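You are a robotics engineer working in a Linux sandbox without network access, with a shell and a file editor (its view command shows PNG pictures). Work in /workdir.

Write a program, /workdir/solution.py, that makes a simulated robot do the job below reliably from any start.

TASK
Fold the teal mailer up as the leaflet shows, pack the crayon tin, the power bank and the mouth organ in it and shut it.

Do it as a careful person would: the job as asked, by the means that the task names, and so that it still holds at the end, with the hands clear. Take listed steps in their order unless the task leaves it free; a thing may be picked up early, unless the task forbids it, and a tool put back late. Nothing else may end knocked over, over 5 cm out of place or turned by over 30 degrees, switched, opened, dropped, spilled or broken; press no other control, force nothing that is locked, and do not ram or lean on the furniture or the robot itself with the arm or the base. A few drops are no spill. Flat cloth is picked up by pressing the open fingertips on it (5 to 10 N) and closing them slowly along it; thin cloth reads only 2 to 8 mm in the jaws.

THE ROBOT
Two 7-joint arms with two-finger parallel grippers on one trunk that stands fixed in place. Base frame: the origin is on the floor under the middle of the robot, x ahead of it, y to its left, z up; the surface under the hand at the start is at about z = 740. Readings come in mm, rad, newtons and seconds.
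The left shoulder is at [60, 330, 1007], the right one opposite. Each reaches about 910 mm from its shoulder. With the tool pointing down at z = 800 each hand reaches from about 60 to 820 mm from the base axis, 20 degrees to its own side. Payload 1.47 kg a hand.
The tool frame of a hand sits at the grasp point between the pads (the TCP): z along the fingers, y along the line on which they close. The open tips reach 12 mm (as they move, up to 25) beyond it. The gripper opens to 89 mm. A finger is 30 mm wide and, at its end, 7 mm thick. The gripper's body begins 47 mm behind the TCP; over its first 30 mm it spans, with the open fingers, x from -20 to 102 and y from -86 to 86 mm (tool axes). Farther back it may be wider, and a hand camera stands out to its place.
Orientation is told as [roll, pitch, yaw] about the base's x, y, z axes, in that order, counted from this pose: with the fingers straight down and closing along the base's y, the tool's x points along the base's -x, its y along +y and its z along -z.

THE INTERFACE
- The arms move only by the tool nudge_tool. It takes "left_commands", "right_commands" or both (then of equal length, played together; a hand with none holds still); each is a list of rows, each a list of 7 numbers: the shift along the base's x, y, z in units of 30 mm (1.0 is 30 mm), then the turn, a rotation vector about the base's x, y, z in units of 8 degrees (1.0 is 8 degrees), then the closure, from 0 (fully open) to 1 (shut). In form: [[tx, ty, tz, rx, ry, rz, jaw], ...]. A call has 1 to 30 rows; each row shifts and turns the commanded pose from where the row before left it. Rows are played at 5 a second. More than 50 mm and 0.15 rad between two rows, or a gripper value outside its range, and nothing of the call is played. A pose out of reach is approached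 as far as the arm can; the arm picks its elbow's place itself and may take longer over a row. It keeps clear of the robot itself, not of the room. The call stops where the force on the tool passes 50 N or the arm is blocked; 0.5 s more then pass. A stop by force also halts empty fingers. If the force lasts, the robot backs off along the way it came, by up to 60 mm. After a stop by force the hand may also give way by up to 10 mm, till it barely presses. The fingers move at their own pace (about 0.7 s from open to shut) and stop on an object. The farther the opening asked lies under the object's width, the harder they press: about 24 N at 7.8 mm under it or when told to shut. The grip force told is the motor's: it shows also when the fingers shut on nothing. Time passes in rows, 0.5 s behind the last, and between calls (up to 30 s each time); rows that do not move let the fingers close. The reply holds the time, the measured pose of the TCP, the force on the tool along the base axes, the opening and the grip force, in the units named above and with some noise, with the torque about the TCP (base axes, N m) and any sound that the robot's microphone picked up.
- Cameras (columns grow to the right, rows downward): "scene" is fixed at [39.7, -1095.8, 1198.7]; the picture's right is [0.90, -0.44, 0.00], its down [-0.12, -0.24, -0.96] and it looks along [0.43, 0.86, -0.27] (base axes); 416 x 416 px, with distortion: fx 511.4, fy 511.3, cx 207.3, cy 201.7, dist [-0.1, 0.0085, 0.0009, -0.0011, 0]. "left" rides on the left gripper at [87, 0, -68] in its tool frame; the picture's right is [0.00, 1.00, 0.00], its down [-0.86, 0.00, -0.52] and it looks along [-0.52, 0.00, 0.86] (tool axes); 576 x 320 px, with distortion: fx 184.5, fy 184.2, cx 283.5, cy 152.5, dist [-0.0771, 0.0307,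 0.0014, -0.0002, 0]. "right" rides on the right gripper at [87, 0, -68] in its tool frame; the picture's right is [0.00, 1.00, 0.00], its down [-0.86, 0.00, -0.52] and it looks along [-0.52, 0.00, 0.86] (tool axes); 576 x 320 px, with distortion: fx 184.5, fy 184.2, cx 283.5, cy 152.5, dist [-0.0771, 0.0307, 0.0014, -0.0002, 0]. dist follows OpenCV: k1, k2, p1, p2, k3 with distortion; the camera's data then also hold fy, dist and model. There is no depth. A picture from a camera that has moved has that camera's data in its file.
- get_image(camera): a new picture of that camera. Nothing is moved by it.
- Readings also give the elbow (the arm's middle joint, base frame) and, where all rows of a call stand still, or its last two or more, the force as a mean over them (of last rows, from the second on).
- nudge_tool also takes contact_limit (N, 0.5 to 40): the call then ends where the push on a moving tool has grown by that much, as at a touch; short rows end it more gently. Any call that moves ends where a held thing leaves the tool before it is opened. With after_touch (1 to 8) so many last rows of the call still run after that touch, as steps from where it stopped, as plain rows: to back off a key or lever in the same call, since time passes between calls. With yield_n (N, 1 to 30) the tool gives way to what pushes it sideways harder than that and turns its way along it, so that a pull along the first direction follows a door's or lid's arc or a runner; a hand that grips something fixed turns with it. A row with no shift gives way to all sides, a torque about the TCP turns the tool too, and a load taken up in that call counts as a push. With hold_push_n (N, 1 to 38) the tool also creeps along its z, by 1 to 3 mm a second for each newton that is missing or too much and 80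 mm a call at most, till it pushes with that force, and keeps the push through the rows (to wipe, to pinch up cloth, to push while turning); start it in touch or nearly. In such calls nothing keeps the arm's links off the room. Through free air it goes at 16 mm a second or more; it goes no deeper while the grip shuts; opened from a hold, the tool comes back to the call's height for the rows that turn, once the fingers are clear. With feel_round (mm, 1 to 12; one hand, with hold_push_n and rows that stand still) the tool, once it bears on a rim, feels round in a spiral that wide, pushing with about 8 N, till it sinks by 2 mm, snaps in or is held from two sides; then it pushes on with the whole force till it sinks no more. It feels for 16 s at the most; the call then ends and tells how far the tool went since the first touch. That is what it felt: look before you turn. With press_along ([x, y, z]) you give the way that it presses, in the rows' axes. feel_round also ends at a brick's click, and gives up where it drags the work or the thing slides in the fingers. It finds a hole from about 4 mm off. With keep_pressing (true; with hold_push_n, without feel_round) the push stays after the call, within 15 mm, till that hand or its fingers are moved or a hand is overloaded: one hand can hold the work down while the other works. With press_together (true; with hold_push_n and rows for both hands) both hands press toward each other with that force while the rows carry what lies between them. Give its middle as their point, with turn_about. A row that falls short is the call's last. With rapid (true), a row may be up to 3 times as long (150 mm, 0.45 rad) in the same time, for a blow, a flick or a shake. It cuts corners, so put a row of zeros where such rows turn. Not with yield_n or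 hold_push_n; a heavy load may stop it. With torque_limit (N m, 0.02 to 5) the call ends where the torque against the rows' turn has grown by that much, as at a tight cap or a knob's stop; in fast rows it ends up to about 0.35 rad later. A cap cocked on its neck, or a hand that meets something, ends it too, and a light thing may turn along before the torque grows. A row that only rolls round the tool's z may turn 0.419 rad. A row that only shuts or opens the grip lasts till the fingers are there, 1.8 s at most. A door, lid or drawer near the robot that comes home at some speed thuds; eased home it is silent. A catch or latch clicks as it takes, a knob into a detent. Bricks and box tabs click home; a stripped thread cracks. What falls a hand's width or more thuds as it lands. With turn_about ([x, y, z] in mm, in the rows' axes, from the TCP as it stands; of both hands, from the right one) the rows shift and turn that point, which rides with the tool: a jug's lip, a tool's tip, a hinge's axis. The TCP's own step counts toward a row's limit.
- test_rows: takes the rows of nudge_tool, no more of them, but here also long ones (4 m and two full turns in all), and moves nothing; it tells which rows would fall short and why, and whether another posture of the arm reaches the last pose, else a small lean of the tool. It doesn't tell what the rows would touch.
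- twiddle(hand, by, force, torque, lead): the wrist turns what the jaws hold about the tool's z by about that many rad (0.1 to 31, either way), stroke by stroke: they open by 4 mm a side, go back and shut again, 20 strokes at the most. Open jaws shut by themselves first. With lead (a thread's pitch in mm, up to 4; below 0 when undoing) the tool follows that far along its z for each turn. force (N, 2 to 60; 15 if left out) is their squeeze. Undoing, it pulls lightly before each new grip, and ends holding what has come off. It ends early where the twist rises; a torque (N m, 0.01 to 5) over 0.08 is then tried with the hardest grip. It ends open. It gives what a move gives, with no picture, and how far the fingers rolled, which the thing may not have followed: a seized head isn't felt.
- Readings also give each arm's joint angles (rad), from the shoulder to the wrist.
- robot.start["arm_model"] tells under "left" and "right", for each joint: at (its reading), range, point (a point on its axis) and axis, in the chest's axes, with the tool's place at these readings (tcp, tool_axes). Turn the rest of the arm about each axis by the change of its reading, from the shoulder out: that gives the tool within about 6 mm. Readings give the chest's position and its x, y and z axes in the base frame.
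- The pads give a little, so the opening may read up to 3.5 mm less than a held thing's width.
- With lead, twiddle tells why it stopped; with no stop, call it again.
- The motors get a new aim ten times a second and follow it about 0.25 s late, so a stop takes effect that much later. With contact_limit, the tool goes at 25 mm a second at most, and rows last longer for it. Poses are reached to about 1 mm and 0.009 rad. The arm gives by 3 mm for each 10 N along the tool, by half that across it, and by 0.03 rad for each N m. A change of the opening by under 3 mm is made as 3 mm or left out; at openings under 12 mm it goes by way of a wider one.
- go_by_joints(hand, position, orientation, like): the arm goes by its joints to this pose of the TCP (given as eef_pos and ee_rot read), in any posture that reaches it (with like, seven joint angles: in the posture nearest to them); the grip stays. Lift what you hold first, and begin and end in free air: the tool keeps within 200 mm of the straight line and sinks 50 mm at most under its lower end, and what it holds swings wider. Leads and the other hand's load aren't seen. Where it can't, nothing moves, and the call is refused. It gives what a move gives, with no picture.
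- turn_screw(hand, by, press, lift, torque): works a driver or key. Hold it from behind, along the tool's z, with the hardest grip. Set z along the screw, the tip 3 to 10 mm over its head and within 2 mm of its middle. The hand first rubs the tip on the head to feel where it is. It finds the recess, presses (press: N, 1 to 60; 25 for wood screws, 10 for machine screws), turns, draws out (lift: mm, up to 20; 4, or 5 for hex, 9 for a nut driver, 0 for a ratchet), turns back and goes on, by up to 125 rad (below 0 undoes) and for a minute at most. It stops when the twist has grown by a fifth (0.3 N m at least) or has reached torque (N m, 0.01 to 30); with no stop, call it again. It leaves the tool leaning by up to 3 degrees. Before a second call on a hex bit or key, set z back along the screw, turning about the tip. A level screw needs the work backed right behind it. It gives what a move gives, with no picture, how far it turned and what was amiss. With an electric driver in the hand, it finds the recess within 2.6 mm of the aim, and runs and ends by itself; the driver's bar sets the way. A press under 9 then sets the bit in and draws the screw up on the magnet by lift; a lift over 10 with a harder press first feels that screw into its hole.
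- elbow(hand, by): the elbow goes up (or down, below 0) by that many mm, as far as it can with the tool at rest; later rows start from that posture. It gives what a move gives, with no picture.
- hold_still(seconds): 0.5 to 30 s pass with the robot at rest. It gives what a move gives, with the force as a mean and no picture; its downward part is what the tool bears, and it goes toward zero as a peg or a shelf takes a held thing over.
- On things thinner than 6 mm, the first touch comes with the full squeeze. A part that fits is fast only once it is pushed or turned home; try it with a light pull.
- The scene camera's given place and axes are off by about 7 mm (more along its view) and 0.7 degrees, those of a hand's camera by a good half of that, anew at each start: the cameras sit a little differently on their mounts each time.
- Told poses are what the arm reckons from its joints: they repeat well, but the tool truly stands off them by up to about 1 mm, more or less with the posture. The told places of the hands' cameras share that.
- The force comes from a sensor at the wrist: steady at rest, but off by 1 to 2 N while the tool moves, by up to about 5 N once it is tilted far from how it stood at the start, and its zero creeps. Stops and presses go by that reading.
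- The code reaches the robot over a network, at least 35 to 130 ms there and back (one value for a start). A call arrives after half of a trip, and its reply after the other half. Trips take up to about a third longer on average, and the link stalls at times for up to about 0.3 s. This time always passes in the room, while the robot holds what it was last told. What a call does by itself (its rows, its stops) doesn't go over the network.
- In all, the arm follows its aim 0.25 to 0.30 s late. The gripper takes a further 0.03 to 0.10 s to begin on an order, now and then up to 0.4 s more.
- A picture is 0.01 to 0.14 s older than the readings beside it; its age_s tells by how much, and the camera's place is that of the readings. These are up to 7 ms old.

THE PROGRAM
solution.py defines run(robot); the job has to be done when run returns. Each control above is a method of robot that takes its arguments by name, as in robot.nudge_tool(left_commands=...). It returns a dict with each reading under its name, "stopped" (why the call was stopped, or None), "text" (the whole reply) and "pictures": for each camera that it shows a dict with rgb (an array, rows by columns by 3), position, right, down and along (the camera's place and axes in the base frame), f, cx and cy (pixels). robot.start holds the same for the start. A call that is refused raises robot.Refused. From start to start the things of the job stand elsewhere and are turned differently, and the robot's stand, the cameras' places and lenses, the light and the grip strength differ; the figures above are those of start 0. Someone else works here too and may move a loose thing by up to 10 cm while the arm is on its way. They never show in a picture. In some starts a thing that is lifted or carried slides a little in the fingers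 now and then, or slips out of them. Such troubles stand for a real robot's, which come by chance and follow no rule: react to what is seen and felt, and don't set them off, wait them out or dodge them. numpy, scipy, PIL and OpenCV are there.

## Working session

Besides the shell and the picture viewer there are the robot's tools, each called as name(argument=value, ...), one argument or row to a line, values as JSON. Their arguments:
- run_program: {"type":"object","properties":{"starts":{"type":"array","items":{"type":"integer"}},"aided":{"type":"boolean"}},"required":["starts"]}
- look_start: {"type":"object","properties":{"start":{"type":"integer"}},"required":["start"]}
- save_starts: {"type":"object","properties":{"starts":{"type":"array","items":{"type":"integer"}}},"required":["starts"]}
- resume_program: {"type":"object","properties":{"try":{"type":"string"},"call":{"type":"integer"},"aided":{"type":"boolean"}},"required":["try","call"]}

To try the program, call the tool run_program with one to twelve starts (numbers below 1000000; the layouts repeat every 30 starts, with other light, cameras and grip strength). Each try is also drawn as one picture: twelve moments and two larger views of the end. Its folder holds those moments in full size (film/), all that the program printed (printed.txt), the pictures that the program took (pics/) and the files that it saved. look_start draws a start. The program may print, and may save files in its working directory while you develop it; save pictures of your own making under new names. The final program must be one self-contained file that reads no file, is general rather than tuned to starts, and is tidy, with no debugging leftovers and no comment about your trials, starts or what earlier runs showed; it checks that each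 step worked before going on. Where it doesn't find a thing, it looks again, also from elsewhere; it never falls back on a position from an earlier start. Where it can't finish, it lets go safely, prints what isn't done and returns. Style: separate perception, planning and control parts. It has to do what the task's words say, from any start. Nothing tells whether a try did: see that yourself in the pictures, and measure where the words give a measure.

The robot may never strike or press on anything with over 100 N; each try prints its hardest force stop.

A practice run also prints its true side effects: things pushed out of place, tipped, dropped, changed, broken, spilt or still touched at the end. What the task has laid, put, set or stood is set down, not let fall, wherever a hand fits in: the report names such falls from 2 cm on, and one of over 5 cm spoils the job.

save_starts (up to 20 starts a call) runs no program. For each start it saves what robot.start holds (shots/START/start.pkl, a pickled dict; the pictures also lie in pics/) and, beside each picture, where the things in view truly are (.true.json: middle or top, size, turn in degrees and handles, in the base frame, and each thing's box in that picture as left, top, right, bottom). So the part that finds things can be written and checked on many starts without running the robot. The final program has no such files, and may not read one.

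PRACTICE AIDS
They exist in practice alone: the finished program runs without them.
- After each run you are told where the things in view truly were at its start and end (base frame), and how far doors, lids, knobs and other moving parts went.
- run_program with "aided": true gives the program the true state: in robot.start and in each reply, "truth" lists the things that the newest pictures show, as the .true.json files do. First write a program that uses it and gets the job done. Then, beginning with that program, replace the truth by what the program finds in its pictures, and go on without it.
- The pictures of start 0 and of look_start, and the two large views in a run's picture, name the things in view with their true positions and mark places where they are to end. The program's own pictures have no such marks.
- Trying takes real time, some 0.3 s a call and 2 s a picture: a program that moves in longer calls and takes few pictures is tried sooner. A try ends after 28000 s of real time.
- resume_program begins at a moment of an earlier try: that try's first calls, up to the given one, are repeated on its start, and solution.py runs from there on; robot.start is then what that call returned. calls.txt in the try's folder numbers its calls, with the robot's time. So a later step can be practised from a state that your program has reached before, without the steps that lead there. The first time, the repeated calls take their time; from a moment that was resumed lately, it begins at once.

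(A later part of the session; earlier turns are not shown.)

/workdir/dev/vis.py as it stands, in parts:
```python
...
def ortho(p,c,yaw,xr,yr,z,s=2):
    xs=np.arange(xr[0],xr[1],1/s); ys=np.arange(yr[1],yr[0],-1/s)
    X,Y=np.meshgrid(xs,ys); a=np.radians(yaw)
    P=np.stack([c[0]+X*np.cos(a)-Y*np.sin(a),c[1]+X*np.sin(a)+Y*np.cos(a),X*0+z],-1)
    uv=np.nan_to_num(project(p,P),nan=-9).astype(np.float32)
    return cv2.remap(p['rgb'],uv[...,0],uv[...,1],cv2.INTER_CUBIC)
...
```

run_program(
  starts=[0,3,9,14,22,29],
  aided=true,
)

```text
start 0: the program ran to its end; ended at 14 s after 15 calls; force stops 0; side effects: none; picture: runs/033_start0/film.png
truly, at the start (base frame, mm): teal mailer middle [599.0, 22.0, 741.0], turned -152.0 degrees; crayon tin middle [447.0, -236.0, 748.0], turned 126.0 degrees; teal mailer inside top [601.0, 18.0, 743.0], turned -152.0 degrees; power bank middle [559.0, -299.0, 748.0], turned 149.0 degrees; mouth organ middle [431.0, 405.0, 749.0], turned -43.0 degrees; teal mailer front wall middle [558.0, 100.0, 741.0], turned to 0.0 degrees (shut 90.0, open 0.0); teal mailer right front ear middle [457.0, 46.0, 741.0], turned to -0.0 degrees (shut 90.0, open 0.0); teal mailer left front ear middle [660.0, 153.0, 741.0], turned to -0.0 degrees (shut 90.0, open 0.0); teal mailer right inner wall middle [425.0, -70.0, 741.0], turned to 0.0 degrees (shut 90.0, open 0.0); teal mailer right wall top middle [456.0, -53.0, 741.0], turned to 0.0 degrees (shut 90.0, open 0.0); teal mailer right outer wall middle [488.0, -37.0, 741.0], turned to -0.0 degrees (shut 90.0, open 0.0); teal mailer right back ear middle [538.0, -109.0, 741.0], turned to 0.0 degrees (shut 90.0, open 0.0); teal mailer left outer wall middle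 [711.0, 80.0, 741.0], turned to -0.0 degrees (shut 90.0, open 0.0); teal mailer right lid wing middle [587.0, -184.0, 741.0], turned to 0.0 degrees (shut 90.0, open 0.0); teal mailer left wall top middle [743.0, 97.0, 741.0], turned to 0.0 degrees (shut 90.0, open 0.0); teal mailer left inner wall middle [774.0, 113.0, 741.0], turned to 0.0 degrees (shut 90.0, open 0.0)
truly, at the end (base frame, mm): teal mailer middle [599.0, 22.0, 741.0], turned -152.0 degrees; crayon tin middle [447.0, -236.0, 748.0], turned 126.0 degrees; teal mailer inside top [601.0, 18.0, 743.0], turned -152.0 degrees; power bank middle [559.0, -299.0, 748.0], turned 149.0 degrees; mouth organ middle [431.0, 405.0, 749.0], turned -43.0 degrees; teal mailer right lid wing middle [587.0, -184.0, 741.0], turned to 0.0 degrees (shut 90.0, open 0.0); teal mailer left front ear middle [660.0, 153.0, 741.0], turned to -0.0 degrees (shut 90.0, open 0.0); teal mailer lid middle [681.0, -135.0, 741.0], turned to -0.0 degrees (shut 90.0, open 0.0); teal mailer front wall middle [558.0, 100.0, 741.0], turned to 0.0 degrees (shut 90.0, open 0.0); teal mailer left outer wall middle [711.0, 80.0, 741.0], turned to -0.0 degrees (shut 90.0, open 0.0); teal mailer right back ear middle [538.0, -109.0, 741.0], turned to 0.0 degrees (shut 90.0, open 0.0); teal mailer tuck flap middle [720.0, -209.0, 741.0], turned to -0.0 degrees (shut 90.0, open 0.0); teal mailer back wall middle [641.0, -57.0, 741.0], turned to -0.0 degrees (shut 90.0, open 0.0); teal mailer left wall top middle [743.0, 97.0, 741.0], turned to 0.0 degrees (shut 90.0, open 0.0); teal mailer left inner wall middle [774.0, 113.0, 741.0], turned to 0.0 degrees (shut 90.0, open 0.0); teal mailer left back ear middle [742.0, -3.0, 741.0], turned to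 0.0 degrees (shut 90.0, open 0.0)
truly, parts that move: teal mailer front wall turns from 90 (shut) to 0 (open) degrees: 0 at the start, 0 to 0 on the way, 0 at the end; teal mailer right front ear turns from 90 (shut) to 0 (open) degrees: -0 at the start, -0 to -0 on the way, -0 at the end; teal mailer left front ear turns from 90 (shut) to 0 (open) degrees: -0 at the start, -0 to -0 on the way, -0 at the end; teal mailer right inner wall turns from 90 (shut) to 0 (open) degrees: 0 at the start, 0 to 0 on the way, 0 at the end; teal mailer right wall top turns from 90 (shut) to 0 (open) degrees: 0 at the start, 0 to 0 on the way, 0 at the end; teal mailer right outer wall turns from 90 (shut) to 0 (open) degrees: -0 at the start, -0 to -0 on the way, -0 at the end; teal mailer right back ear turns from 90 (shut) to 0 (open) degrees: 0 at the start, 0 to 0 on the way, 0 at the end; teal mailer left outer wall turns from 90 (shut) to 0 (open) degrees: -0 at the start, -0 to -0 on the way, -0 at the end

start 3: the program ran to its end; ended at 16 s after 15 calls; force stops 0; side effects: none; picture: runs/033_start3/film.png
truly, at the start (base frame, mm): teal mailer middle [634.0, 69.0, 741.0], turned 13.0 degrees; crayon tin middle [682.0, -239.0, 748.0], turned -38.0 degrees; teal mailer inside top [633.0, 73.0, 743.0], turned 13.0 degrees; power bank middle [510.0, -274.0, 748.0], turned 24.0 degrees; mouth organ middle [666.0, 435.0, 749.0], turned -123.0 degrees; teal mailer left lid wing middle [491.0, 217.0, 741.0], turned to 0.0 degrees (shut 90.0, open 0.0); teal mailer left front ear middle [542.0, -42.0, 741.0], turned to -0.0 degrees (shut 90.0, open 0.0); teal mailer left inner wall middle [442.0, 24.0, 741.0], turned to 0.0 degrees (shut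 90.0, open 0.0); teal mailer left back ear middle [502.0, 128.0, 741.0], turned to 0.0 degrees (shut 90.0, open 0.0); teal mailer left wall top middle [476.0, 32.0, 741.0], turned to 0.0 degrees (shut 90.0, open 0.0); teal mailer left outer wall middle [511.0, 41.0, 741.0], turned to -0.0 degrees (shut 90.0, open 0.0); teal mailer lid middle [594.0, 241.0, 741.0], turned to -0.0 degrees (shut 90.0, open 0.0); teal mailer tuck flap middle [575.0, 323.0, 741.0], turned to -0.0 degrees (shut 90.0, open 0.0); teal mailer back wall middle [614.0, 156.0, 741.0], turned to -0.0 degrees (shut 90.0, open 0.0); teal mailer front wall middle [654.0, -17.0, 741.0], turned to 0.0 degrees (shut 90.0, open 0.0); teal mailer right lid wing middle [697.0, 265.0, 741.0], turned to 0.0 degrees (shut 90.0, open 0.0)
truly, at the end (base frame, mm): teal mailer middle [634.0, 69.0, 741.0], turned 13.0 degrees; crayon tin middle [682.0, -239.0, 748.0], turned -38.0 degrees; teal mailer inside top [633.0, 73.0, 743.0], turned 13.0 degrees; power bank middle [510.0, -274.0, 748.0], turned 24.0 degrees; mouth organ middle [666.0, 435.0, 749.0], turned -123.0 degrees; teal mailer front wall middle [654.0, -17.0, 741.0], turned to 0.0 degrees (shut 90.0, open 0.0); teal mailer lid middle [594.0, 241.0, 741.0], turned to -0.0 degrees (shut 90.0, open 0.0); teal mailer right lid wing middle [697.0, 265.0, 741.0], turned to 0.0 degrees (shut 90.0, open 0.0); teal mailer left front ear middle [542.0, -42.0, 741.0], turned to -0.0 degrees (shut 90.0, open 0.0); teal mailer tuck flap middle [575.0, 323.0, 741.0], turned to -0.0 degrees (shut 90.0, open 0.0); teal mailer back wall middle [614.0, 156.0, 741.0], turned to -0.0 degrees (shut 90.0, open 0.0); teal mailer left outer wall middle [511.0, 41.0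, 741.0], turned to -0.0 degrees (shut 90.0, open 0.0); teal mailer right back ear middle [726.0, 181.0, 741.0], turned to 0.0 degrees (shut 90.0, open 0.0); teal mailer left lid wing middle [491.0, 217.0, 741.0], turned to 0.0 degrees (shut 90.0, open 0.0); teal mailer right front ear middle [766.0, 10.0, 741.0], turned to -0.0 degrees (shut 90.0, open 0.0); teal mailer left wall top middle [476.0, 32.0, 741.0], turned to 0.0 degrees (shut 90.0, open 0.0)
truly, parts that move: teal mailer left lid wing turns from 90 (shut) to 0 (open) degrees: 0 at the start, 0 to 0 on the way, 0 at the end; teal mailer left front ear turns from 90 (shut) to 0 (open) degrees: -0 at the start, -0 to -0 on the way, -0 at the end; teal mailer left inner wall turns from 90 (shut) to 0 (open) degrees: 0 at the start, 0 to 0 on the way, 0 at the end; teal mailer left back ear turns from 90 (shut) to 0 (open) degrees: 0 at the start, 0 to 0 on the way, 0 at the end; teal mailer left wall top turns from 90 (shut) to 0 (open) degrees: 0 at the start, 0 to 0 on the way, 0 at the end; teal mailer left outer wall turns from 90 (shut) to 0 (open) degrees: -0 at the start, -0 to -0 on the way, -0 at the end; teal mailer lid turns from 90 (shut) to 0 (open) degrees: -0 at the start, -0 to -0 on the way, -0 at the end; teal mailer tuck flap turns from 90 (shut) to 0 (open) degrees: -0 at the start, -0 to -0 on the way, -0 at the end

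start 9: the program ran to its end; ended at 16 s after 15 calls; force stops 0; side effects: none; picture: runs/033_start9/film.png
truly, at the start (base frame, mm): teal mailer middle [701.0, -32.0, 741.0], turned 96.0 degrees; crayon tin middle [690.0, -369.0, 748.0], turned 28.0 degrees; teal mailer inside top [697.0, -32.0, 743.0], turned 96.0 degrees; power bank middle [544.0, -265.0, 748.0], turned 19.0 degrees; mouth organ middle [611.0, 270.0, 749.0], turned 118.0 degrees; teal mailer right lid wing middle [514.0, 55.0, 741.0], turned to 0.0 degrees (shut 90.0, open 0.0); teal mailer right back ear middle [601.0, 74.0, 741.0], turned to 0.0 degrees (shut 90.0, open 0.0); teal mailer tuck flap middle [442.0, -59.0, 741.0], turned to -0.0 degrees (shut 90.0, open 0.0); teal mailer lid middle [525.0, -50.0, 741.0], turned to -0.0 degrees (shut 90.0, open 0.0); teal mailer back wall middle [612.0, -41.0, 741.0], turned to -0.0 degrees (shut 90.0, open 0.0); teal mailer left lid wing middle [536.0, -155.0, 741.0], turned to 0.0 degrees (shut 90.0, open 0.0); teal mailer right wall top middle [684.0, 129.0, 741.0], turned to 0.0 degrees (shut 90.0, open 0.0); teal mailer right inner wall middle [680.0, 164.0, 741.0], turned to 0.0 degrees (shut 90.0, open 0.0); teal mailer right outer wall middle [688.0, 94.0, 741.0], turned to -0.0 degrees (shut 90.0, open 0.0); teal mailer left back ear middle [625.0, -155.0, 741.0], turned to 0.0 degrees (shut 90.0, open 0.0); teal mailer right front ear middle [776.0, 92.0, 741.0], turned to -0.0 degrees (shut 90.0, open 0.0)
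truly, at the end (base frame, mm): teal mailer middle [701.0, -32.0, 741.0], turned 96.0 degrees; crayon tin middle [690.0, -369.0, 748.0], turned 28.0 degrees; teal mailer inside top [697.0, -32.0, 743.0], turned 96.0 degrees; power bank middle [544.0, -265.0, 748.0], turned 19.0 degrees; mouth organ middle [611.0, 270.0, 749.0], turned 118.0 degrees; teal mailer left back ear middle [625.0, -155.0, 741.0], turned to 0.0 degrees (shut 90.0, open 0.0); teal mailer right back ear middle [601.0, 74.0, 741.0], turned to 0.0 degrees (shut 90.0, open 0.0); teal mailer right outer wall middle [688.0, 94.0, 741.0], turned to -0.0 degrees (shut 90.0, open 0.0); teal mailer right wall top middle [684.0, 129.0, 741.0], turned to 0.0 degrees (shut 90.0, open 0.0); teal mailer right inner wall middle [680.0, 164.0, 741.0], turned to 0.0 degrees (shut 90.0, open 0.0); teal mailer left outer wall middle [714.0, -157.0, 741.0], turned to -0.0 degrees (shut 90.0, open 0.0); teal mailer left wall top middle [717.0, -193.0, 741.0], turned to 0.0 degrees (shut 90.0, open 0.0); teal mailer left lid wing middle [536.0, -155.0, 741.0], turned to 0.0 degrees (shut 90.0, open 0.0); teal mailer left inner wall middle [721.0, -228.0, 741.0], turned to 0.0 degrees (shut 90.0, open 0.0); teal mailer right lid wing middle [514.0, 55.0, 741.0], turned to 0.0 degrees (shut 90.0, open 0.0); teal mailer back wall middle [612.0, -41.0, 741.0], turned to -0.0 degrees (shut 90.0, open 0.0)
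truly, parts that move: teal mailer right lid wing turns from 90 (shut) to 0 (open) degrees: 0 at the start, 0 to 0 on the way, 0 at the end; teal mailer right back ear turns from 90 (shut) to 0 (open) degrees: 0 at the start, 0 to 0 on the way, 0 at the end; teal mailer tuck flap turns from 90 (shut) to 0 (open) degrees: -0 at the start, -0 to -0 on the way, -0 at the end; teal mailer lid turns from 90 (shut) to 0 (open) degrees: -0 at the start, -0 to -0 on the way, -0 at the end; teal mailer back wall turns from 90 (shut) to 0 (open) degrees: -0 at the start, -0 to -0 on the way, -0 at the end; teal mailer left lid wing turns from 90 (shut) to 0 (open) degrees: 0 at the start, 0 to 0 on the way, 0 at the end; teal mailer right wall top turns from 90 (shut) to 0 (open) degrees: 0 at the start, 0 to 0 on the way, 0 at the end; teal mailer right inner wall turns from 90 (shut) to 0 (open) degrees: 0 at the start, 0 to 0 on the way, 0 at the end

start 14: the program ran to its end; ended at 15 s after 15 calls; force stops 0; side effects: none; picture: runs/033_start14/film.png
truly, at the start (base frame, mm): teal mailer middle [439.0, 1.0, 741.0], turned -110.0 degrees; crayon tin middle [649.0, -248.0, 748.0], turned -6.0 degrees; teal mailer inside top [443.0, 0.0, 743.0], turned -110.0 degrees; power bank middle [496.0, -311.0, 748.0], turned 132.0 degrees; mouth organ middle [455.0, 364.0, 749.0], turned 91.0 degrees; teal mailer left outer wall middle [483.0, 119.0, 741.0], turned to -0.0 degrees (shut 90.0, open 0.0); teal mailer left front ear middle [397.0, 139.0, 741.0], turned to -0.0 degrees (shut 90.0, open 0.0); teal mailer left wall top middle [495.0, 153.0, 741.0], turned to 0.0 degrees (shut 90.0, open 0.0); teal mailer left inner wall middle [507.0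, 186.0, 741.0], turned to 0.0 degrees (shut 90.0, open 0.0); teal mailer left back ear middle [561.0, 79.0, 741.0], turned to 0.0 degrees (shut 90.0, open 0.0); teal mailer front wall middle [356.0, 32.0, 741.0], turned to 0.0 degrees (shut 90.0, open 0.0); teal mailer back wall middle [523.0, -30.0, 741.0], turned to -0.0 degrees (shut 90.0, open 0.0); teal mailer left lid wing middle [641.0, 39.0, 741.0], turned to 0.0 degrees (shut 90.0, open 0.0); teal mailer right wall top middle [383.0, -151.0, 741.0], turned to 0.0 degrees (shut 90.0, open 0.0); teal mailer right inner wall middle [371.0, -184.0, 741.0], turned to 0.0 degrees (shut 90.0, open 0.0); teal mailer right back ear middle [481.0, -137.0, 741.0], turned to 0.0 degrees (shut 90.0, open 0.0)
truly, at the end (base frame, mm): teal mailer middle [439.0, 1.0, 741.0], turned -110.0 degrees; crayon tin middle [649.0, -248.0, 748.0], turned -6.0 degrees; teal mailer inside top [443.0, 0.0, 743.0], turned -110.0 degrees; power bank middle [496.0, -311.0, 748.0], turned 132.0 degrees; mouth organ middle [455.0, 364.0, 749.0], turned 91.0 degrees; teal mailer left outer wall middle [483.0, 119.0, 741.0], turned to -0.0 degrees (shut 90.0, open 0.0); teal mailer right back ear middle [481.0, -137.0, 741.0], turned to 0.0 degrees (shut 90.0, open 0.0); teal mailer left wall top middle [495.0, 153.0, 741.0], turned to 0.0 degrees (shut 90.0, open 0.0); teal mailer left inner wall middle [507.0, 186.0, 741.0], turned to 0.0 degrees (shut 90.0, open 0.0); teal mailer right lid wing middle [568.0, -160.0, 741.0], turned to 0.0 degrees (shut 90.0, open 0.0); teal mailer left back ear middle [561.0, 79.0, 741.0], turned to 0.0 degrees (shut 90.0, open 0.0); teal mailer left front ear middle [397.0, 139.0, 741.0], turned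 to -0.0 degrees (shut 90.0, open 0.0); teal mailer right outer wall middle [395.0, -117.0, 741.0], turned to -0.0 degrees (shut 90.0, open 0.0); teal mailer right wall top middle [383.0, -151.0, 741.0], turned to 0.0 degrees (shut 90.0, open 0.0); teal mailer back wall middle [523.0, -30.0, 741.0], turned to -0.0 degrees (shut 90.0, open 0.0); teal mailer right inner wall middle [371.0, -184.0, 741.0], turned to 0.0 degrees (shut 90.0, open 0.0)
truly, parts that move: teal mailer left outer wall turns from 90 (shut) to 0 (open) degrees: -0 at the start, -0 to -0 on the way, -0 at the end; teal mailer left front ear turns from 90 (shut) to 0 (open) degrees: -0 at the start, -0 to -0 on the way, -0 at the end; teal mailer left wall top turns from 90 (shut) to 0 (open) degrees: 0 at the start, 0 to 0 on the way, 0 at the end; teal mailer left inner wall turns from 90 (shut) to 0 (open) degrees: 0 at the start, 0 to 0 on the way, 0 at the end; teal mailer left back ear turns from 90 (shut) to 0 (open) degrees: 0 at the start, 0 to 0 on the way, 0 at the end; teal mailer front wall turns from 90 (shut) to 0 (open) degrees: 0 at the start, 0 to 0 on the way, 0 at the end; teal mailer back wall turns from 90 (shut) to 0 (open) degrees: -0 at the start, -0 to -0 on the way, -0 at the end; teal mailer left lid wing turns from 90 (shut) to 0 (open) degrees: 0 at the start, 0 to 0 on the way, 0 at the end

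start 22: the program ran to its end; ended at 15 s after 15 calls; force stops 0; side effects: none; picture: runs/033_start22/film.png
truly, at the start (base frame, mm): teal mailer middle [562.0, -19.0, 741.0], turned -76.0 degrees; crayon tin middle [576.0, -363.0, 748.0], turned -116.0 degrees; teal mailer inside top [566.0, -18.0, 743.0], turned -76.0 degrees; power bank middle [728.0, -293.0, 748.0], turned 149.0 degrees; mouth organ middle [713.0, 315.0, 749.0], turned -168.0 degrees; teal mailer right front ear middle [504.0, -151.0, 741.0], turned to -0.0 degrees (shut 90.0, open 0.0); teal mailer front wall middle [476.0, -40.0, 741.0], turned to 0.0 degrees (shut 90.0, open 0.0); teal mailer right outer wall middle [591.0, -141.0, 741.0], turned to -0.0 degrees (shut 90.0, open 0.0); teal mailer right wall top middle [600.0, -176.0, 741.0], turned to 0.0 degrees (shut 90.0, open 0.0); teal mailer left front ear middle [449.0, 72.0, 741.0], turned to -0.0 degrees (shut 90.0, open 0.0); teal mailer right inner wall middle [608.0, -210.0, 741.0], turned to 0.0 degrees (shut 90.0, open 0.0); teal mailer left wall top middle [524.0, 139.0, 741.0], turned to 0.0 degrees (shut 90.0, open 0.0); teal mailer left outer wall middle [532.0, 104.0, 741.0], turned to -0.0 degrees (shut 90.0, open 0.0); teal mailer left inner wall middle [515.0, 173.0, 741.0], turned to 0.0 degrees (shut 90.0, open 0.0); teal mailer right back ear middle [674.0, -110.0, 741.0], turned to 0.0 degrees (shut 90.0, open 0.0); teal mailer left back ear middle [620.0, 114.0, 741.0], turned to 0.0 degrees (shut 90.0, open 0.0)
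truly, at the end (base frame, mm): teal mailer middle [562.0, -19.0, 741.0], turned -76.0 degrees; crayon tin middle [576.0, -363.0, 748.0], turned -116.0 degrees; teal mailer inside top [566.0, -18.0, 743.0], turned -76.0 degrees; power bank middle [728.0, -293.0, 748.0], turned 149.0 degrees; mouth organ middle [713.0, 315.0, 749.0], turned -168.0 degrees; teal mailer left back ear middle [620.0, 114.0, 741.0], turned to 0.0 degrees (shut 90.0, open 0.0); teal mailer right outer wall middle [591.0, -141.0, 741.0], turned to -0.0 degrees (shut 90.0, open 0.0); teal mailer right wall top middle [600.0, -176.0, 741.0], turned to 0.0 degrees (shut 90.0, open 0.0); teal mailer right back ear middle [674.0, -110.0, 741.0], turned to 0.0 degrees (shut 90.0, open 0.0); teal mailer right inner wall middle [608.0, -210.0, 741.0], turned to 0.0 degrees (shut 90.0, open 0.0); teal mailer left outer wall middle [532.0, 104.0, 741.0], turned to -0.0 degrees (shut 90.0, open 0.0); teal mailer left lid wing middle [708.0, 126.0, 741.0], turned to 0.0 degrees (shut 90.0, open 0.0); teal mailer left wall top middle [524.0, 139.0, 741.0], turned to 0.0 degrees (shut 90.0, open 0.0); teal mailer left inner wall middle [515.0, 173.0, 741.0], turned to 0.0 degrees (shut 90.0, open 0.0); teal mailer right front ear middle [504.0, -151.0, 741.0], turned to -0.0 degrees (shut 90.0, open 0.0); teal mailer back wall middle [648.0, 2.0, 741.0], turned to -0.0 degrees (shut 90.0, open 0.0)
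truly, parts that move: teal mailer right front ear turns from 90 (shut) to 0 (open) degrees: -0 at the start, -0 to -0 on the way, -0 at the end; teal mailer front wall turns from 90 (shut) to 0 (open) degrees: 0 at the start, 0 to 0 on the way, 0 at the end; teal mailer right outer wall turns from 90 (shut) to 0 (open) degrees: -0 at the start, -0 to -0 on the way, -0 at the end; teal mailer right wall top turns from 90 (shut) to 0 (open) degrees: 0 at the start, 0 to 0 on the way, 0 at the end; teal mailer left front ear turns from 90 (shut) to 0 (open) degrees: -0 at the start, -0 to -0 on the way, -0 at the end; teal mailer right inner wall turns from 90 (shut) to 0 (open) degrees: 0 at the start, 0 to 0 on the way, 0 at the end; teal mailer left wall top turns from 90 (shut) to 0 (open) degrees: 0 at the start, 0 to 0 on the way, 0 at the end; teal mailer left outer wall turns from 90 (shut) to 0 (open) degrees: -0 at the start, -0 to -0 on the way, -0 at the end

start 29: the program crashed; ended at 5 s after 4 calls; force stops 0; side effects: none; picture: runs/033_start29/film.png
truly, at the start (base frame, mm): teal mailer middle [581.0, -155.0, 741.0], turned 149.0 degrees; crayon tin middle [408.0, -481.0, 748.0], turned -127.0 degrees; teal mailer inside top [579.0, -158.0, 743.0], turned 149.0 degrees; power bank middle [687.0, -375.0, 748.0], turned 54.0 degrees; mouth organ middle [439.0, 176.0, 749.0], turned -179.0 degrees; teal mailer tuck flap middle [446.0, -377.0, 741.0], turned to -0.0 degrees (shut 90.0, open 0.0); teal mailer lid middle [490.0, -306.0, 741.0], turned to -0.0 degrees (shut 90.0, open 0.0); teal mailer right front ear middle [528.0, -20.0, 741.0], turned to -0.0 degrees (shut 90.0, open 0.0); teal mailer right inner wall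 middle [413.0, -53.0, 741.0], turned to 0.0 degrees (shut 90.0, open 0.0); teal mailer right wall top middle [443.0, -71.0, 741.0], turned to 0.0 degrees (shut 90.0, open 0.0); teal mailer right outer wall middle [473.0, -90.0, 741.0], turned to -0.0 degrees (shut 90.0, open 0.0); teal mailer right lid wing middle [399.0, -251.0, 741.0], turned to 0.0 degrees (shut 90.0, open 0.0); teal mailer left lid wing middle [580.0, -361.0, 741.0], turned to 0.0 degrees (shut 90.0, open 0.0); teal mailer back wall middle [535.0, -231.0, 741.0], turned to -0.0 degrees (shut 90.0, open 0.0); teal mailer right back ear middle [437.0, -170.0, 741.0], turned to 0.0 degrees (shut 90.0, open 0.0); teal mailer front wall middle [627.0, -79.0, 741.0], turned to 0.0 degrees (shut 90.0, open 0.0)
truly, at the end (base frame, mm): teal mailer middle [581.0, -155.0, 741.0], turned 149.0 degrees; crayon tin middle [408.0, -481.0, 748.0], turned -127.0 degrees; teal mailer inside top [579.0, -158.0, 743.0], turned 149.0 degrees; power bank middle [687.0, -375.0, 748.0], turned 54.0 degrees; mouth organ middle [439.0, 176.0, 749.0], turned -179.0 degrees; teal mailer back wall middle [535.0, -231.0, 741.0], turned to -0.0 degrees (shut 90.0, open 0.0); teal mailer lid middle [490.0, -306.0, 741.0], turned to -0.0 degrees (shut 90.0, open 0.0); teal mailer right back ear middle [437.0, -170.0, 741.0], turned to 0.0 degrees (shut 90.0, open 0.0); teal mailer right lid wing middle [399.0, -251.0, 741.0], turned to 0.0 degrees (shut 90.0, open 0.0); teal mailer left back ear middle [634.0, -290.0, 741.0], turned to 0.0 degrees (shut 90.0, open 0.0); teal mailer right outer wall middle [473.0, -90.0, 741.0], turned to -0.0 degrees (shut 90.0, open 0.0); teal mailer left lid wing middle [580.0, -361.0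, 741.0], turned to 0.0 degrees (shut 90.0, open 0.0); teal mailer tuck flap middle [446.0, -377.0, 741.0], turned to -0.0 degrees (shut 90.0, open 0.0); teal mailer right wall top middle [443.0, -71.0, 741.0], turned to 0.0 degrees (shut 90.0, open 0.0); teal mailer left outer wall middle [689.0, -220.0, 741.0], turned to -0.0 degrees (shut 90.0, open 0.0); teal mailer front wall middle [627.0, -79.0, 741.0], turned to 0.0 degrees (shut 90.0, open 0.0)
truly, parts that move: teal mailer tuck flap turns from 90 (shut) to 0 (open) degrees: -0 at the start, -0 to -0 on the way, -0 at the end; teal mailer lid turns from 90 (shut) to 0 (open) degrees: -0 at the start, -0 to -0 on the way, -0 at the end; teal mailer right front ear turns from 90 (shut) to 0 (open) degrees: -0 at the start, -0 to -0 on the way, -0 at the end; teal mailer right inner wall turns from 90 (shut) to 0 (open) degrees: 0 at the start, 0 to 0 on the way, 0 at the end; teal mailer right wall top turns from 90 (shut) to 0 (open) degrees: 0 at the start, 0 to 0 on the way, 0 at the end; teal mailer right outer wall turns from 90 (shut) to 0 (open) degrees: -0 at the start, -0 to -0 on the way, -0 at the end; teal mailer right lid wing turns from 90 (shut) to 0 (open) degrees: 0 at the start, 0 to 0 on the way, 0 at the end; teal mailer left lid wing turns from 90 (shut) to 0 (open) degrees: 0 at the start, 0 to 0 on the way, 0 at the end
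Traceback (most recent call last):
  File "solution.py", line 1201, in run
    J.survey_pictures()
    ~~~~~~~~~~~~~~~~~^^
  File "solution.py", line 725, in survey_pictures
    self.arms.travel({"left": left, "right": right}, 240)
    ~~~~~~~~~~~~~~~~^^^^^^^^^^^^^^^^^^^^^^^^^^^^^^^^^^^^^
  File "solution.py", line 232, in travel
    self.move({hand: [lifted(self.pose(hand)), lifted(goal), goal] for hand, goal in goals.items()})
    ~~~~~~~~~^^^^^^^^^^^^^^^^^^^^^^^^^^^^^^^^^^^^^^^^^^^^^^^^^^^^^^^^^^^^^^^^^^^^^^^^^^^^^^^^^^^^^^^
  File "solution.py", line 1162, in g
    try: return f(self,*args,**kw)
                ~^^^^^^^^^^^^^^^^^
  File "solution.py", line 210, in move
    return self._check_arrival(ways)
           ~~~~~~~~~~~~~~~~~~~^^^^^^
  File "solution.py", line 222, in _check_arrival
    raise Mishap(f"the {hand} hand fell short")
<run_path>.Mishap: the left hand fell short
```

```bash
cd /workdir; ls runs | tail -6; for d in $(ls -d runs/* | tail -6); do tail -1 $d/log.txt; done; ./lg
```

```text
033_start0
033_start14
033_start22
033_start29
033_start3
033_start9
real 1798671144.3336046 1798671162.2703457
real 1798671144.316749 1798671163.4540365
real 1798671144.338398 1798671164.330531
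#4 5s survey_pictu:725 l(517,228,270) r(512,-224,270) J-119,-97,42,103,86,138,175 
real 1798671164.7881334 1798671182.3537507
real 1798671144.3586643 1798671164.1362393
#1 2s survey_pictu:725 l(480,200,270) r(480,-200,270) M(701,-32,1)y96 t0 tin(690,-369,748)y28 t0 bank(544,-265,748)y19 t0 organ(611,270,749)y118 t0 
#4 5s survey_pictu:725 l(560,260,270) r(561,-259,269) 
#7 9s survey_pictu:725 l(569,200,251) r(569,-200,250) 
#10 13s survey_pictu:725 l(560,200,249) r(560,-200,250) 
#13 15s run:1203 l(131,58,240) r(-128,85,241) M(0,0,1)y0 t0 
real 1798671144.3586643 1798671164.1362393
```

```bash
cd /workdir; cat runs/033_start29/log.txt; cat runs/033_start29/calls.txt | cut -c1-200; python3 -c "
import pickle,numpy as np
for i in range(30):
    S=pickle.load(open(f'shots/{i}/start.pkl','rb'))
    print(i,*[(np.round(np.degrees(S[h+'_joint angles'])).astype(int).tolist(),np.round(S[h+'_eef_pos']).astype(int).tolist()) for h in('left','right')],np.round(S['chest position']), np.abs(S['left_ee_rot']+S['right_ee_rot']).max())
print(np.degrees(S['arm_model']['left']['range']).round())
"
```

```text
#1 2s survey_pictu:725 l(480,200,270) r(480,-199,270) J-70,-34,70,114,32,81,171 M(581,-155,1)y149 t0 tin(408,-481,748)y-127 t0 bank(687,-375,748)y54 t0 organ(439,176,749)y-179 t0 
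#4 5s survey_pictu:725 l(517,228,270) r(512,-224,270) J-119,-97,42,103,86,138,175 
1 2.4 s nudge_tool
2 2.4 s get_image
3 2.5 s get_image
4 4.7 s nudge_tool
0 ([14, -1, 3, 117, 0, 64, -163], [506, 190, 972]) ([86, -22, -52, 116, -18, 78, -140], [436, -155, 1048]) [  -0.   -0. 1007.] 0.002
1 ([-90, 45, 111, 122, -42, 80, -144], [481, 313, 981]) ([5, 5, 22, 110, -2, 65, -152], [500, -108, 977]) [  -0.   -0. 1007.] 0.002
2 ([12, 3, 17, 99, -1, 78, -151], [496, 93, 1052]) ([94, -43, -55, 116, -34, 92, -134], [436, -238, 1070]) [   0.    0. 1007.] 0.0
3 ([36, -25, -16, 125, -7, 79, -157], [402, 230, 1058]) ([83, -18, -50, 116, -14, 76, -142], [440, -143, 1043]) [   0.   -0. 1007.] 0.002
4 ([76, -34, -59, 130, -31, 72, -148], [448, 290, 977]) ([42, -7, -13, 116, -2, 72, -150], [447, -120, 1023]) [  -0.   -0. 1007.] 0.002
5 ([37, -11, 2, 113, 1, 78, -141], [386, 63, 1066]) ([103, -36, -87, 109, -38, 77, -152], [548, -330, 980]) [  -0.    0. 1007.] 0.004
6 ([40, -15, -14, 116, -4, 78, -153], [432, 166, 1060]) ([81, -28, -49, 122, -21, 77, -139], [425, -183, 1031]) [   0.    0. 1007.] 0.002
7 ([38, -20, -16, 127, -5, 72, -155], [417, 199, 1024]) ([77, -13, -55, 122, -11, 66, -153], [474, -194, 984]) [   0.   -0. 1007.] 0.003
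8 ([41, -7, -12, 117, -2, 70, -150], [447, 119, 1012]) ([77, -36, -44, 120, -24, 87, -139], [404, -225, 1076]) [  -0.    0. 1007.] 0.002
9 ([26, -6, 3, 119, 0, 67, -151], [448, 114, 996]) ([76, -39, -45, 126, -26, 84, -138], [400, -234, 1045]) [   0.   -0. 1007.] 0.002
10 ([40, -10, -12, 120, -2, 69, -151], [442, 138, 1009]) ([78, -35, -47, 127, -25, 80, -138], [410, -216, 1029]) [   0.   -0. 1007.] 0.002
11 ([119, -36, -92, 105, -37, 77, -144], [562, 248, 978]) ([81, -28, -49, 122, -21, 78, -139], [424, -185, 1036]) [  -0.   -0. 1007.] 0.002
12 ([52, -8, -22, 115, -3, 72, -149], [447, 119, 1027]) ([116, -39, -89, 102, -40, 81, -145], [567, -273, 996]) [  -0.    0. 1007.] 0.002
13 ([61, -25, -23, 121, -10, 82, -138], [368, 135, 1076]) ([78, -36, -43, 120, -24, 89, -139], [403, -227, 1082]) [  -0.    0. 1007.] 0.002
14 ([40, -8, -12, 121, -2, 67, -151], [445, 127, 993]) ([83, -27, -48, 116, -20, 83, -139], [427, -179, 1070]) [   0.   -0. 1007.] 0.002
15 ([33, -8, 8, 107, 1, 80, -140], [389, 40, 1077]) ([76, -39, -43, 121, -25, 90, -139], [396, -240, 1082]) [   0.    0. 1007.] 0.004
16 ([39, -17, -15, 119, -5, 78, -154], [425, 184, 1057]) ([84, -26, -50, 118, -20, 79, -139], [430, -172, 1047]) [   0.   -0. 1007.] 0.001
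17 ([39, -18, -15, 124, -5, 73, -154], [424, 187, 1030]) ([83, -24, -52, 125, -20, 71, -140], [430, -171, 1000]) [   0.   -0. 1007.] 0.0
18 ([39, -17, -14, 118, -4, 78, -154], [426, 181, 1061]) ([83, -18, -50, 117, -14, 75, -142], [440, -143, 1030]) [  -0.    0. 1007.] 0.002
19 ([123, -31, -94, 104, -32, 76, -142], [551, 205, 990]) ([90, -47, -55, 124, -37, 88, -133], [424, -248, 1031]) [  -0.   -0. 1007.] 0.002
20 ([39, -17, -15, 126, -5, 70, -154], [425, 183, 1012]) ([61, -23, -22, 119, -8, 83, -139], [371, -128, 1080]) [   0.    0. 1007.] 0.0
21 ([40, -13, -14, 115, -3, 78, -153], [436, 157, 1062]) ([81, -28, -49, 123, -21, 77, -139], [425, -185, 1030]) [   0.   -0. 1007.] 0.004
22 ([42, -15, -4, 114, -1, 81, -142], [382, 88, 1082]) ([81, -29, -48, 122, -22, 79, -139], [422, -191, 1037]) [   0.    0. 1007.] 0.003
23 ([40, -14, -2, 113, 0, 81, -142], [383, 80, 1080]) ([78, -37, -46, 126, -26, 82, -138], [406, -222, 1038]) [   0.    0. 1007.] 0.002
24 ([-78, -27, 56, 114, 23, 83, 151], [467, 395, 1062]) ([-4, 2, 39, 106, -1, 73, -144], [460, -54, 1024]) [  -0.   -0. 1007.] 0.002
25 ([33, -11, 6, 113, 1, 78, -141], [387, 58, 1062]) ([75, -42, -41, 122, -26, 92, -139], [388, -253, 1083]) [  -0.   -0. 1007.] 0.002
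26 ([40, -11, -13, 124, -3, 67, -152], [437, 151, 996]) ([81, -15, -68, 118, -15, 69, -161], [504, -275, 994]) [   0.   -0. 1007.] 0.002
27 ([60, -35, -33, 123, -18, 87, -148], [388, 252, 1083]) ([8, 8, 23, 97, -3, 76, -149], [515, -84, 1034]) [   0.    0. 1007.] 0.002
28 ([27, -4, 3, 116, 0, 68, -150], [452, 98, 1001]) ([87, -32, -54, 113, -25, 87, -141], [444, -220, 1081]) [   0.    0. 1007.] 0.0
29 ([27, 8, 13, 90, -2, 82, -140], [463, 6, 1073]) ([-61, -28, 40, 121, 18, 82, 153], [429, -396, 1062]) [  -0.    0. 1007.] 0.005
[[-175.  175.]
 [-116.  118.]
 [-175.  175.]
 [  -3.  181.]
 [-175.  175.]
 [ -95.  178.]
 [-175.  175.]]
```

```bash
cd /workdir; cat >> dev/vis.py <<'EOF'
def load(run):
    out=[]
    with open(f'/workdir/runs/{run}/pictures.pkl','rb') as f:
        while True:
            try: q=pickle.load(f)
            except EOFError: break
            q['rgb']=cv2.imdecode(q['rgb'],1); out.append(q)
    return out
def montage(ims,n,path,scale=1):
    h=max(i.shape[0] for i in ims); w=max(i.shape[1] for i in ims)
    ims=[np.pad(i if i.ndim==3 else np.dstack([i]*3),((0,h-i.shape[0]),(0,w-i.shape[1]),(0,0))) for i in ims]
    ims+=[ims[0]*0]*(-len(ims)%n)
    M=np.vstack([np.hstack(ims[i:i+n]) for i in range(0,len(ims),n)])
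    if scale!=1: M=cv2.resize(M,None,fx=scale,fy=scale,interpolation=cv2.INTER_AREA if scale<1 else cv2.INTER_CUBIC)
    cv2.imwrite(path,np.ascontiguousarray(M[...,::-1]).astype(np.uint8))
EOF
python3 -c "
import sys;sys.path.insert(0,'dev')
from vis import *
P=load('033_start9'); montage([p['rgb'] for p in P],2,'z.png'); print(P[0].keys(),[p['age_s'] for p in P])"
```

```text
dict_keys(['position', 'right', 'down', 'along', 'f', 'cx', 'cy', 'fy', 'dist', 'model', 'age_s', 'rgb', 'hand', 'pose', 'truth', 'fresh', 'who', 'guess', 'folds', 'call']) [0.051, 0.039, 0.04, 0.037, 0.027, 0.025, 0.049, 0.046, 0.042, 0.04]
```

View /workdir/z.png

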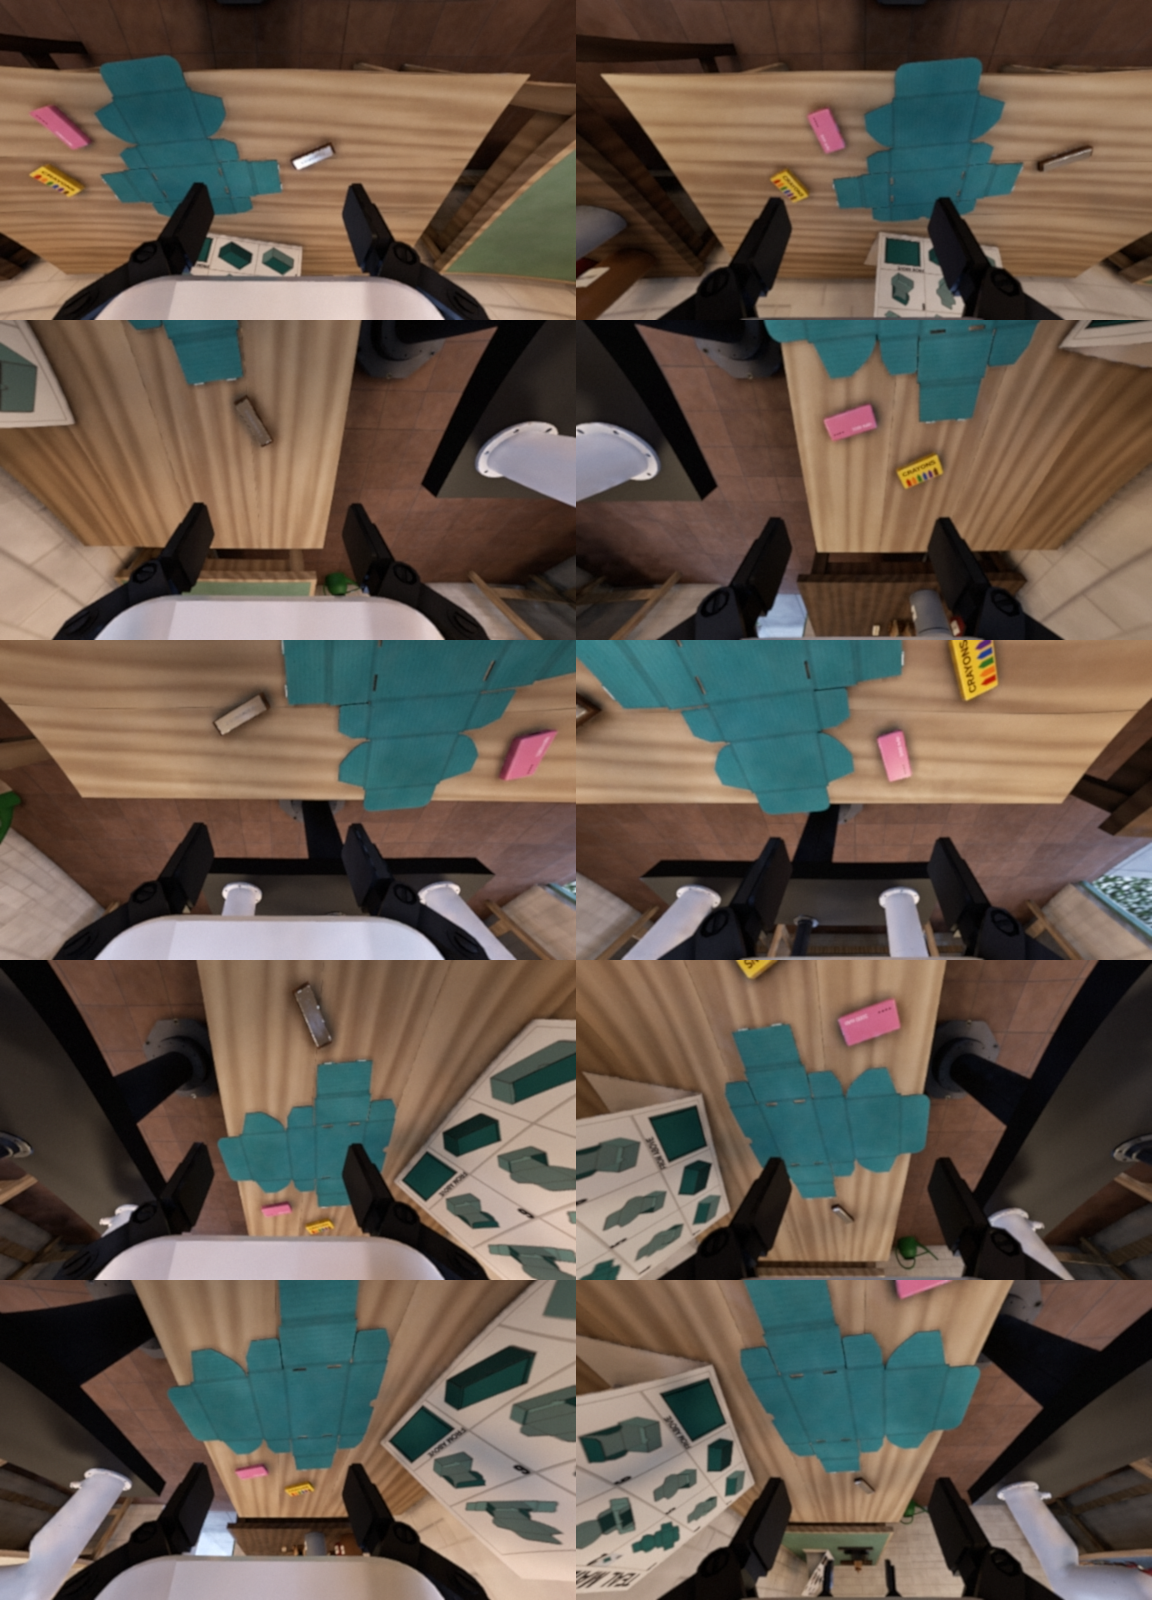

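```bash
cd /workdir; python3 -c "
import sys,json;sys.path.insert(0,'dev')
from vis import *
np.set_printoptions(linewidth=200)
ims=[]
for i in range(30):
    S=pickle.load(open(f'shots/{i}/start.pkl','rb')); row=[]
    for h in('left','right'):
        p=S['pictures'][h]; T={t['name']:t for t in json.load(open(f'shots/{i}/pics/000_{h}.true.json'))['things']}
        p={k:(np.array(v) if isinstance(v,list) else v) for k,v in p.items()}
        def med(n,xr,yr,z):
            t=T.get(n)
            if not t: return None
            return np.median(ortho(p,t['centre'],t['yaw'],xr,yr,z,1).reshape(-1,3),0).astype(int).tolist()
        row+=[med('teal mailer',(-60,60),(-40,40),743),med('teal mailer',(150,200),(70,110),740)]
        if h=='right': row+=[med('crayon tin',(-40,40),(-22,22),756),med('power bank',(-40,40),(-20,20),756)]
        if h=='left' and 'mouth organ' in T:
            t=T['mouth organ']; ims.append(ortho(p,t['centre'],t['yaw'],(-75,75),(-45,45),758,1.3))
    if i%2==0: print(i,*row,round(p['f']),round(p['cy']))
for r in('033_start0','033_start3','033_start9'):
    for p in load(r)[0:8:2]:
        t=p['truth']['mouth organ']; ims.append(ortho(p,t['centre'],t['yaw'],(-75,75),(-45,45),758,1.3))
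montage(ims,7,'z.png')
"
```

```text
0 [58, 135, 146] [177, 153, 121] [54, 122, 134] [166, 140, 116] [222, 181, 71] [223, 140, 174] 184 152
2 [34, 78, 72] [155, 121, 86] [34, 76, 69] [158, 124, 87] [146, 101, 39] [173, 86, 96] 184 152
4 [34, 84, 90] [127, 101, 80] [35, 85, 91] [129, 100, 77] [181, 136, 46] [195, 123, 154] 184 152
6 [78, 170, 177] [253, 210, 164] [51, 112, 118] [180, 146, 115] [215, 165, 67] [218, 118, 144] 184 152
8 [42, 93, 87] [150, 115, 83] [40, 90, 84] [140, 109, 78] [197, 152, 57] [200, 107, 123] 184 152
10 [43, 102, 106] [147, 120, 93] [42, 104, 110] [144, 124, 97] [184, 150, 50] [189, 106, 137] 184 152
12 [53, 124, 129] [140, 119, 93] [52, 124, 129] [135, 119, 94] [170, 137, 53] [192, 107, 134] 184 152
14 [45, 109, 108] [167, 140, 105] [41, 97, 95] [154, 125, 93] [177, 138, 63] [198, 112, 135] 184 152
16 [38, 92, 90] [115, 93, 68] [40, 94, 89] [119, 94, 66] [164, 133, 98] [20, 15, 13] 184 152
18 [32, 78, 81] [133, 104, 80] [44, 103, 106] [166, 132, 99] [216, 167, 54] [180, 91, 110] 184 152
20 [60, 154, 175] [148, 148, 133] [62, 144, 156] [151, 138, 119] [201, 181, 116] [207, 131, 169] 184 152
22 [43, 103, 107] [16, 14, 11] [40, 98, 101] [115, 99, 76] [179, 146, 55] [180, 97, 118] 184 152
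24 [42, 95, 102] [124, 97, 77] [41, 98, 97] [127, 104, 77] [157, 127, 68] [174, 91, 115] 184 152
26 [43, 107, 119] [137, 116, 94] [46, 113, 125] [146, 124, 102] [220, 181, 70] [210, 142, 175] 184 152
28 [41, 105, 126] [129, 113, 102] [38, 96, 102] [129, 107, 83] [177, 137, 45] [184, 105, 130] 184 152
```

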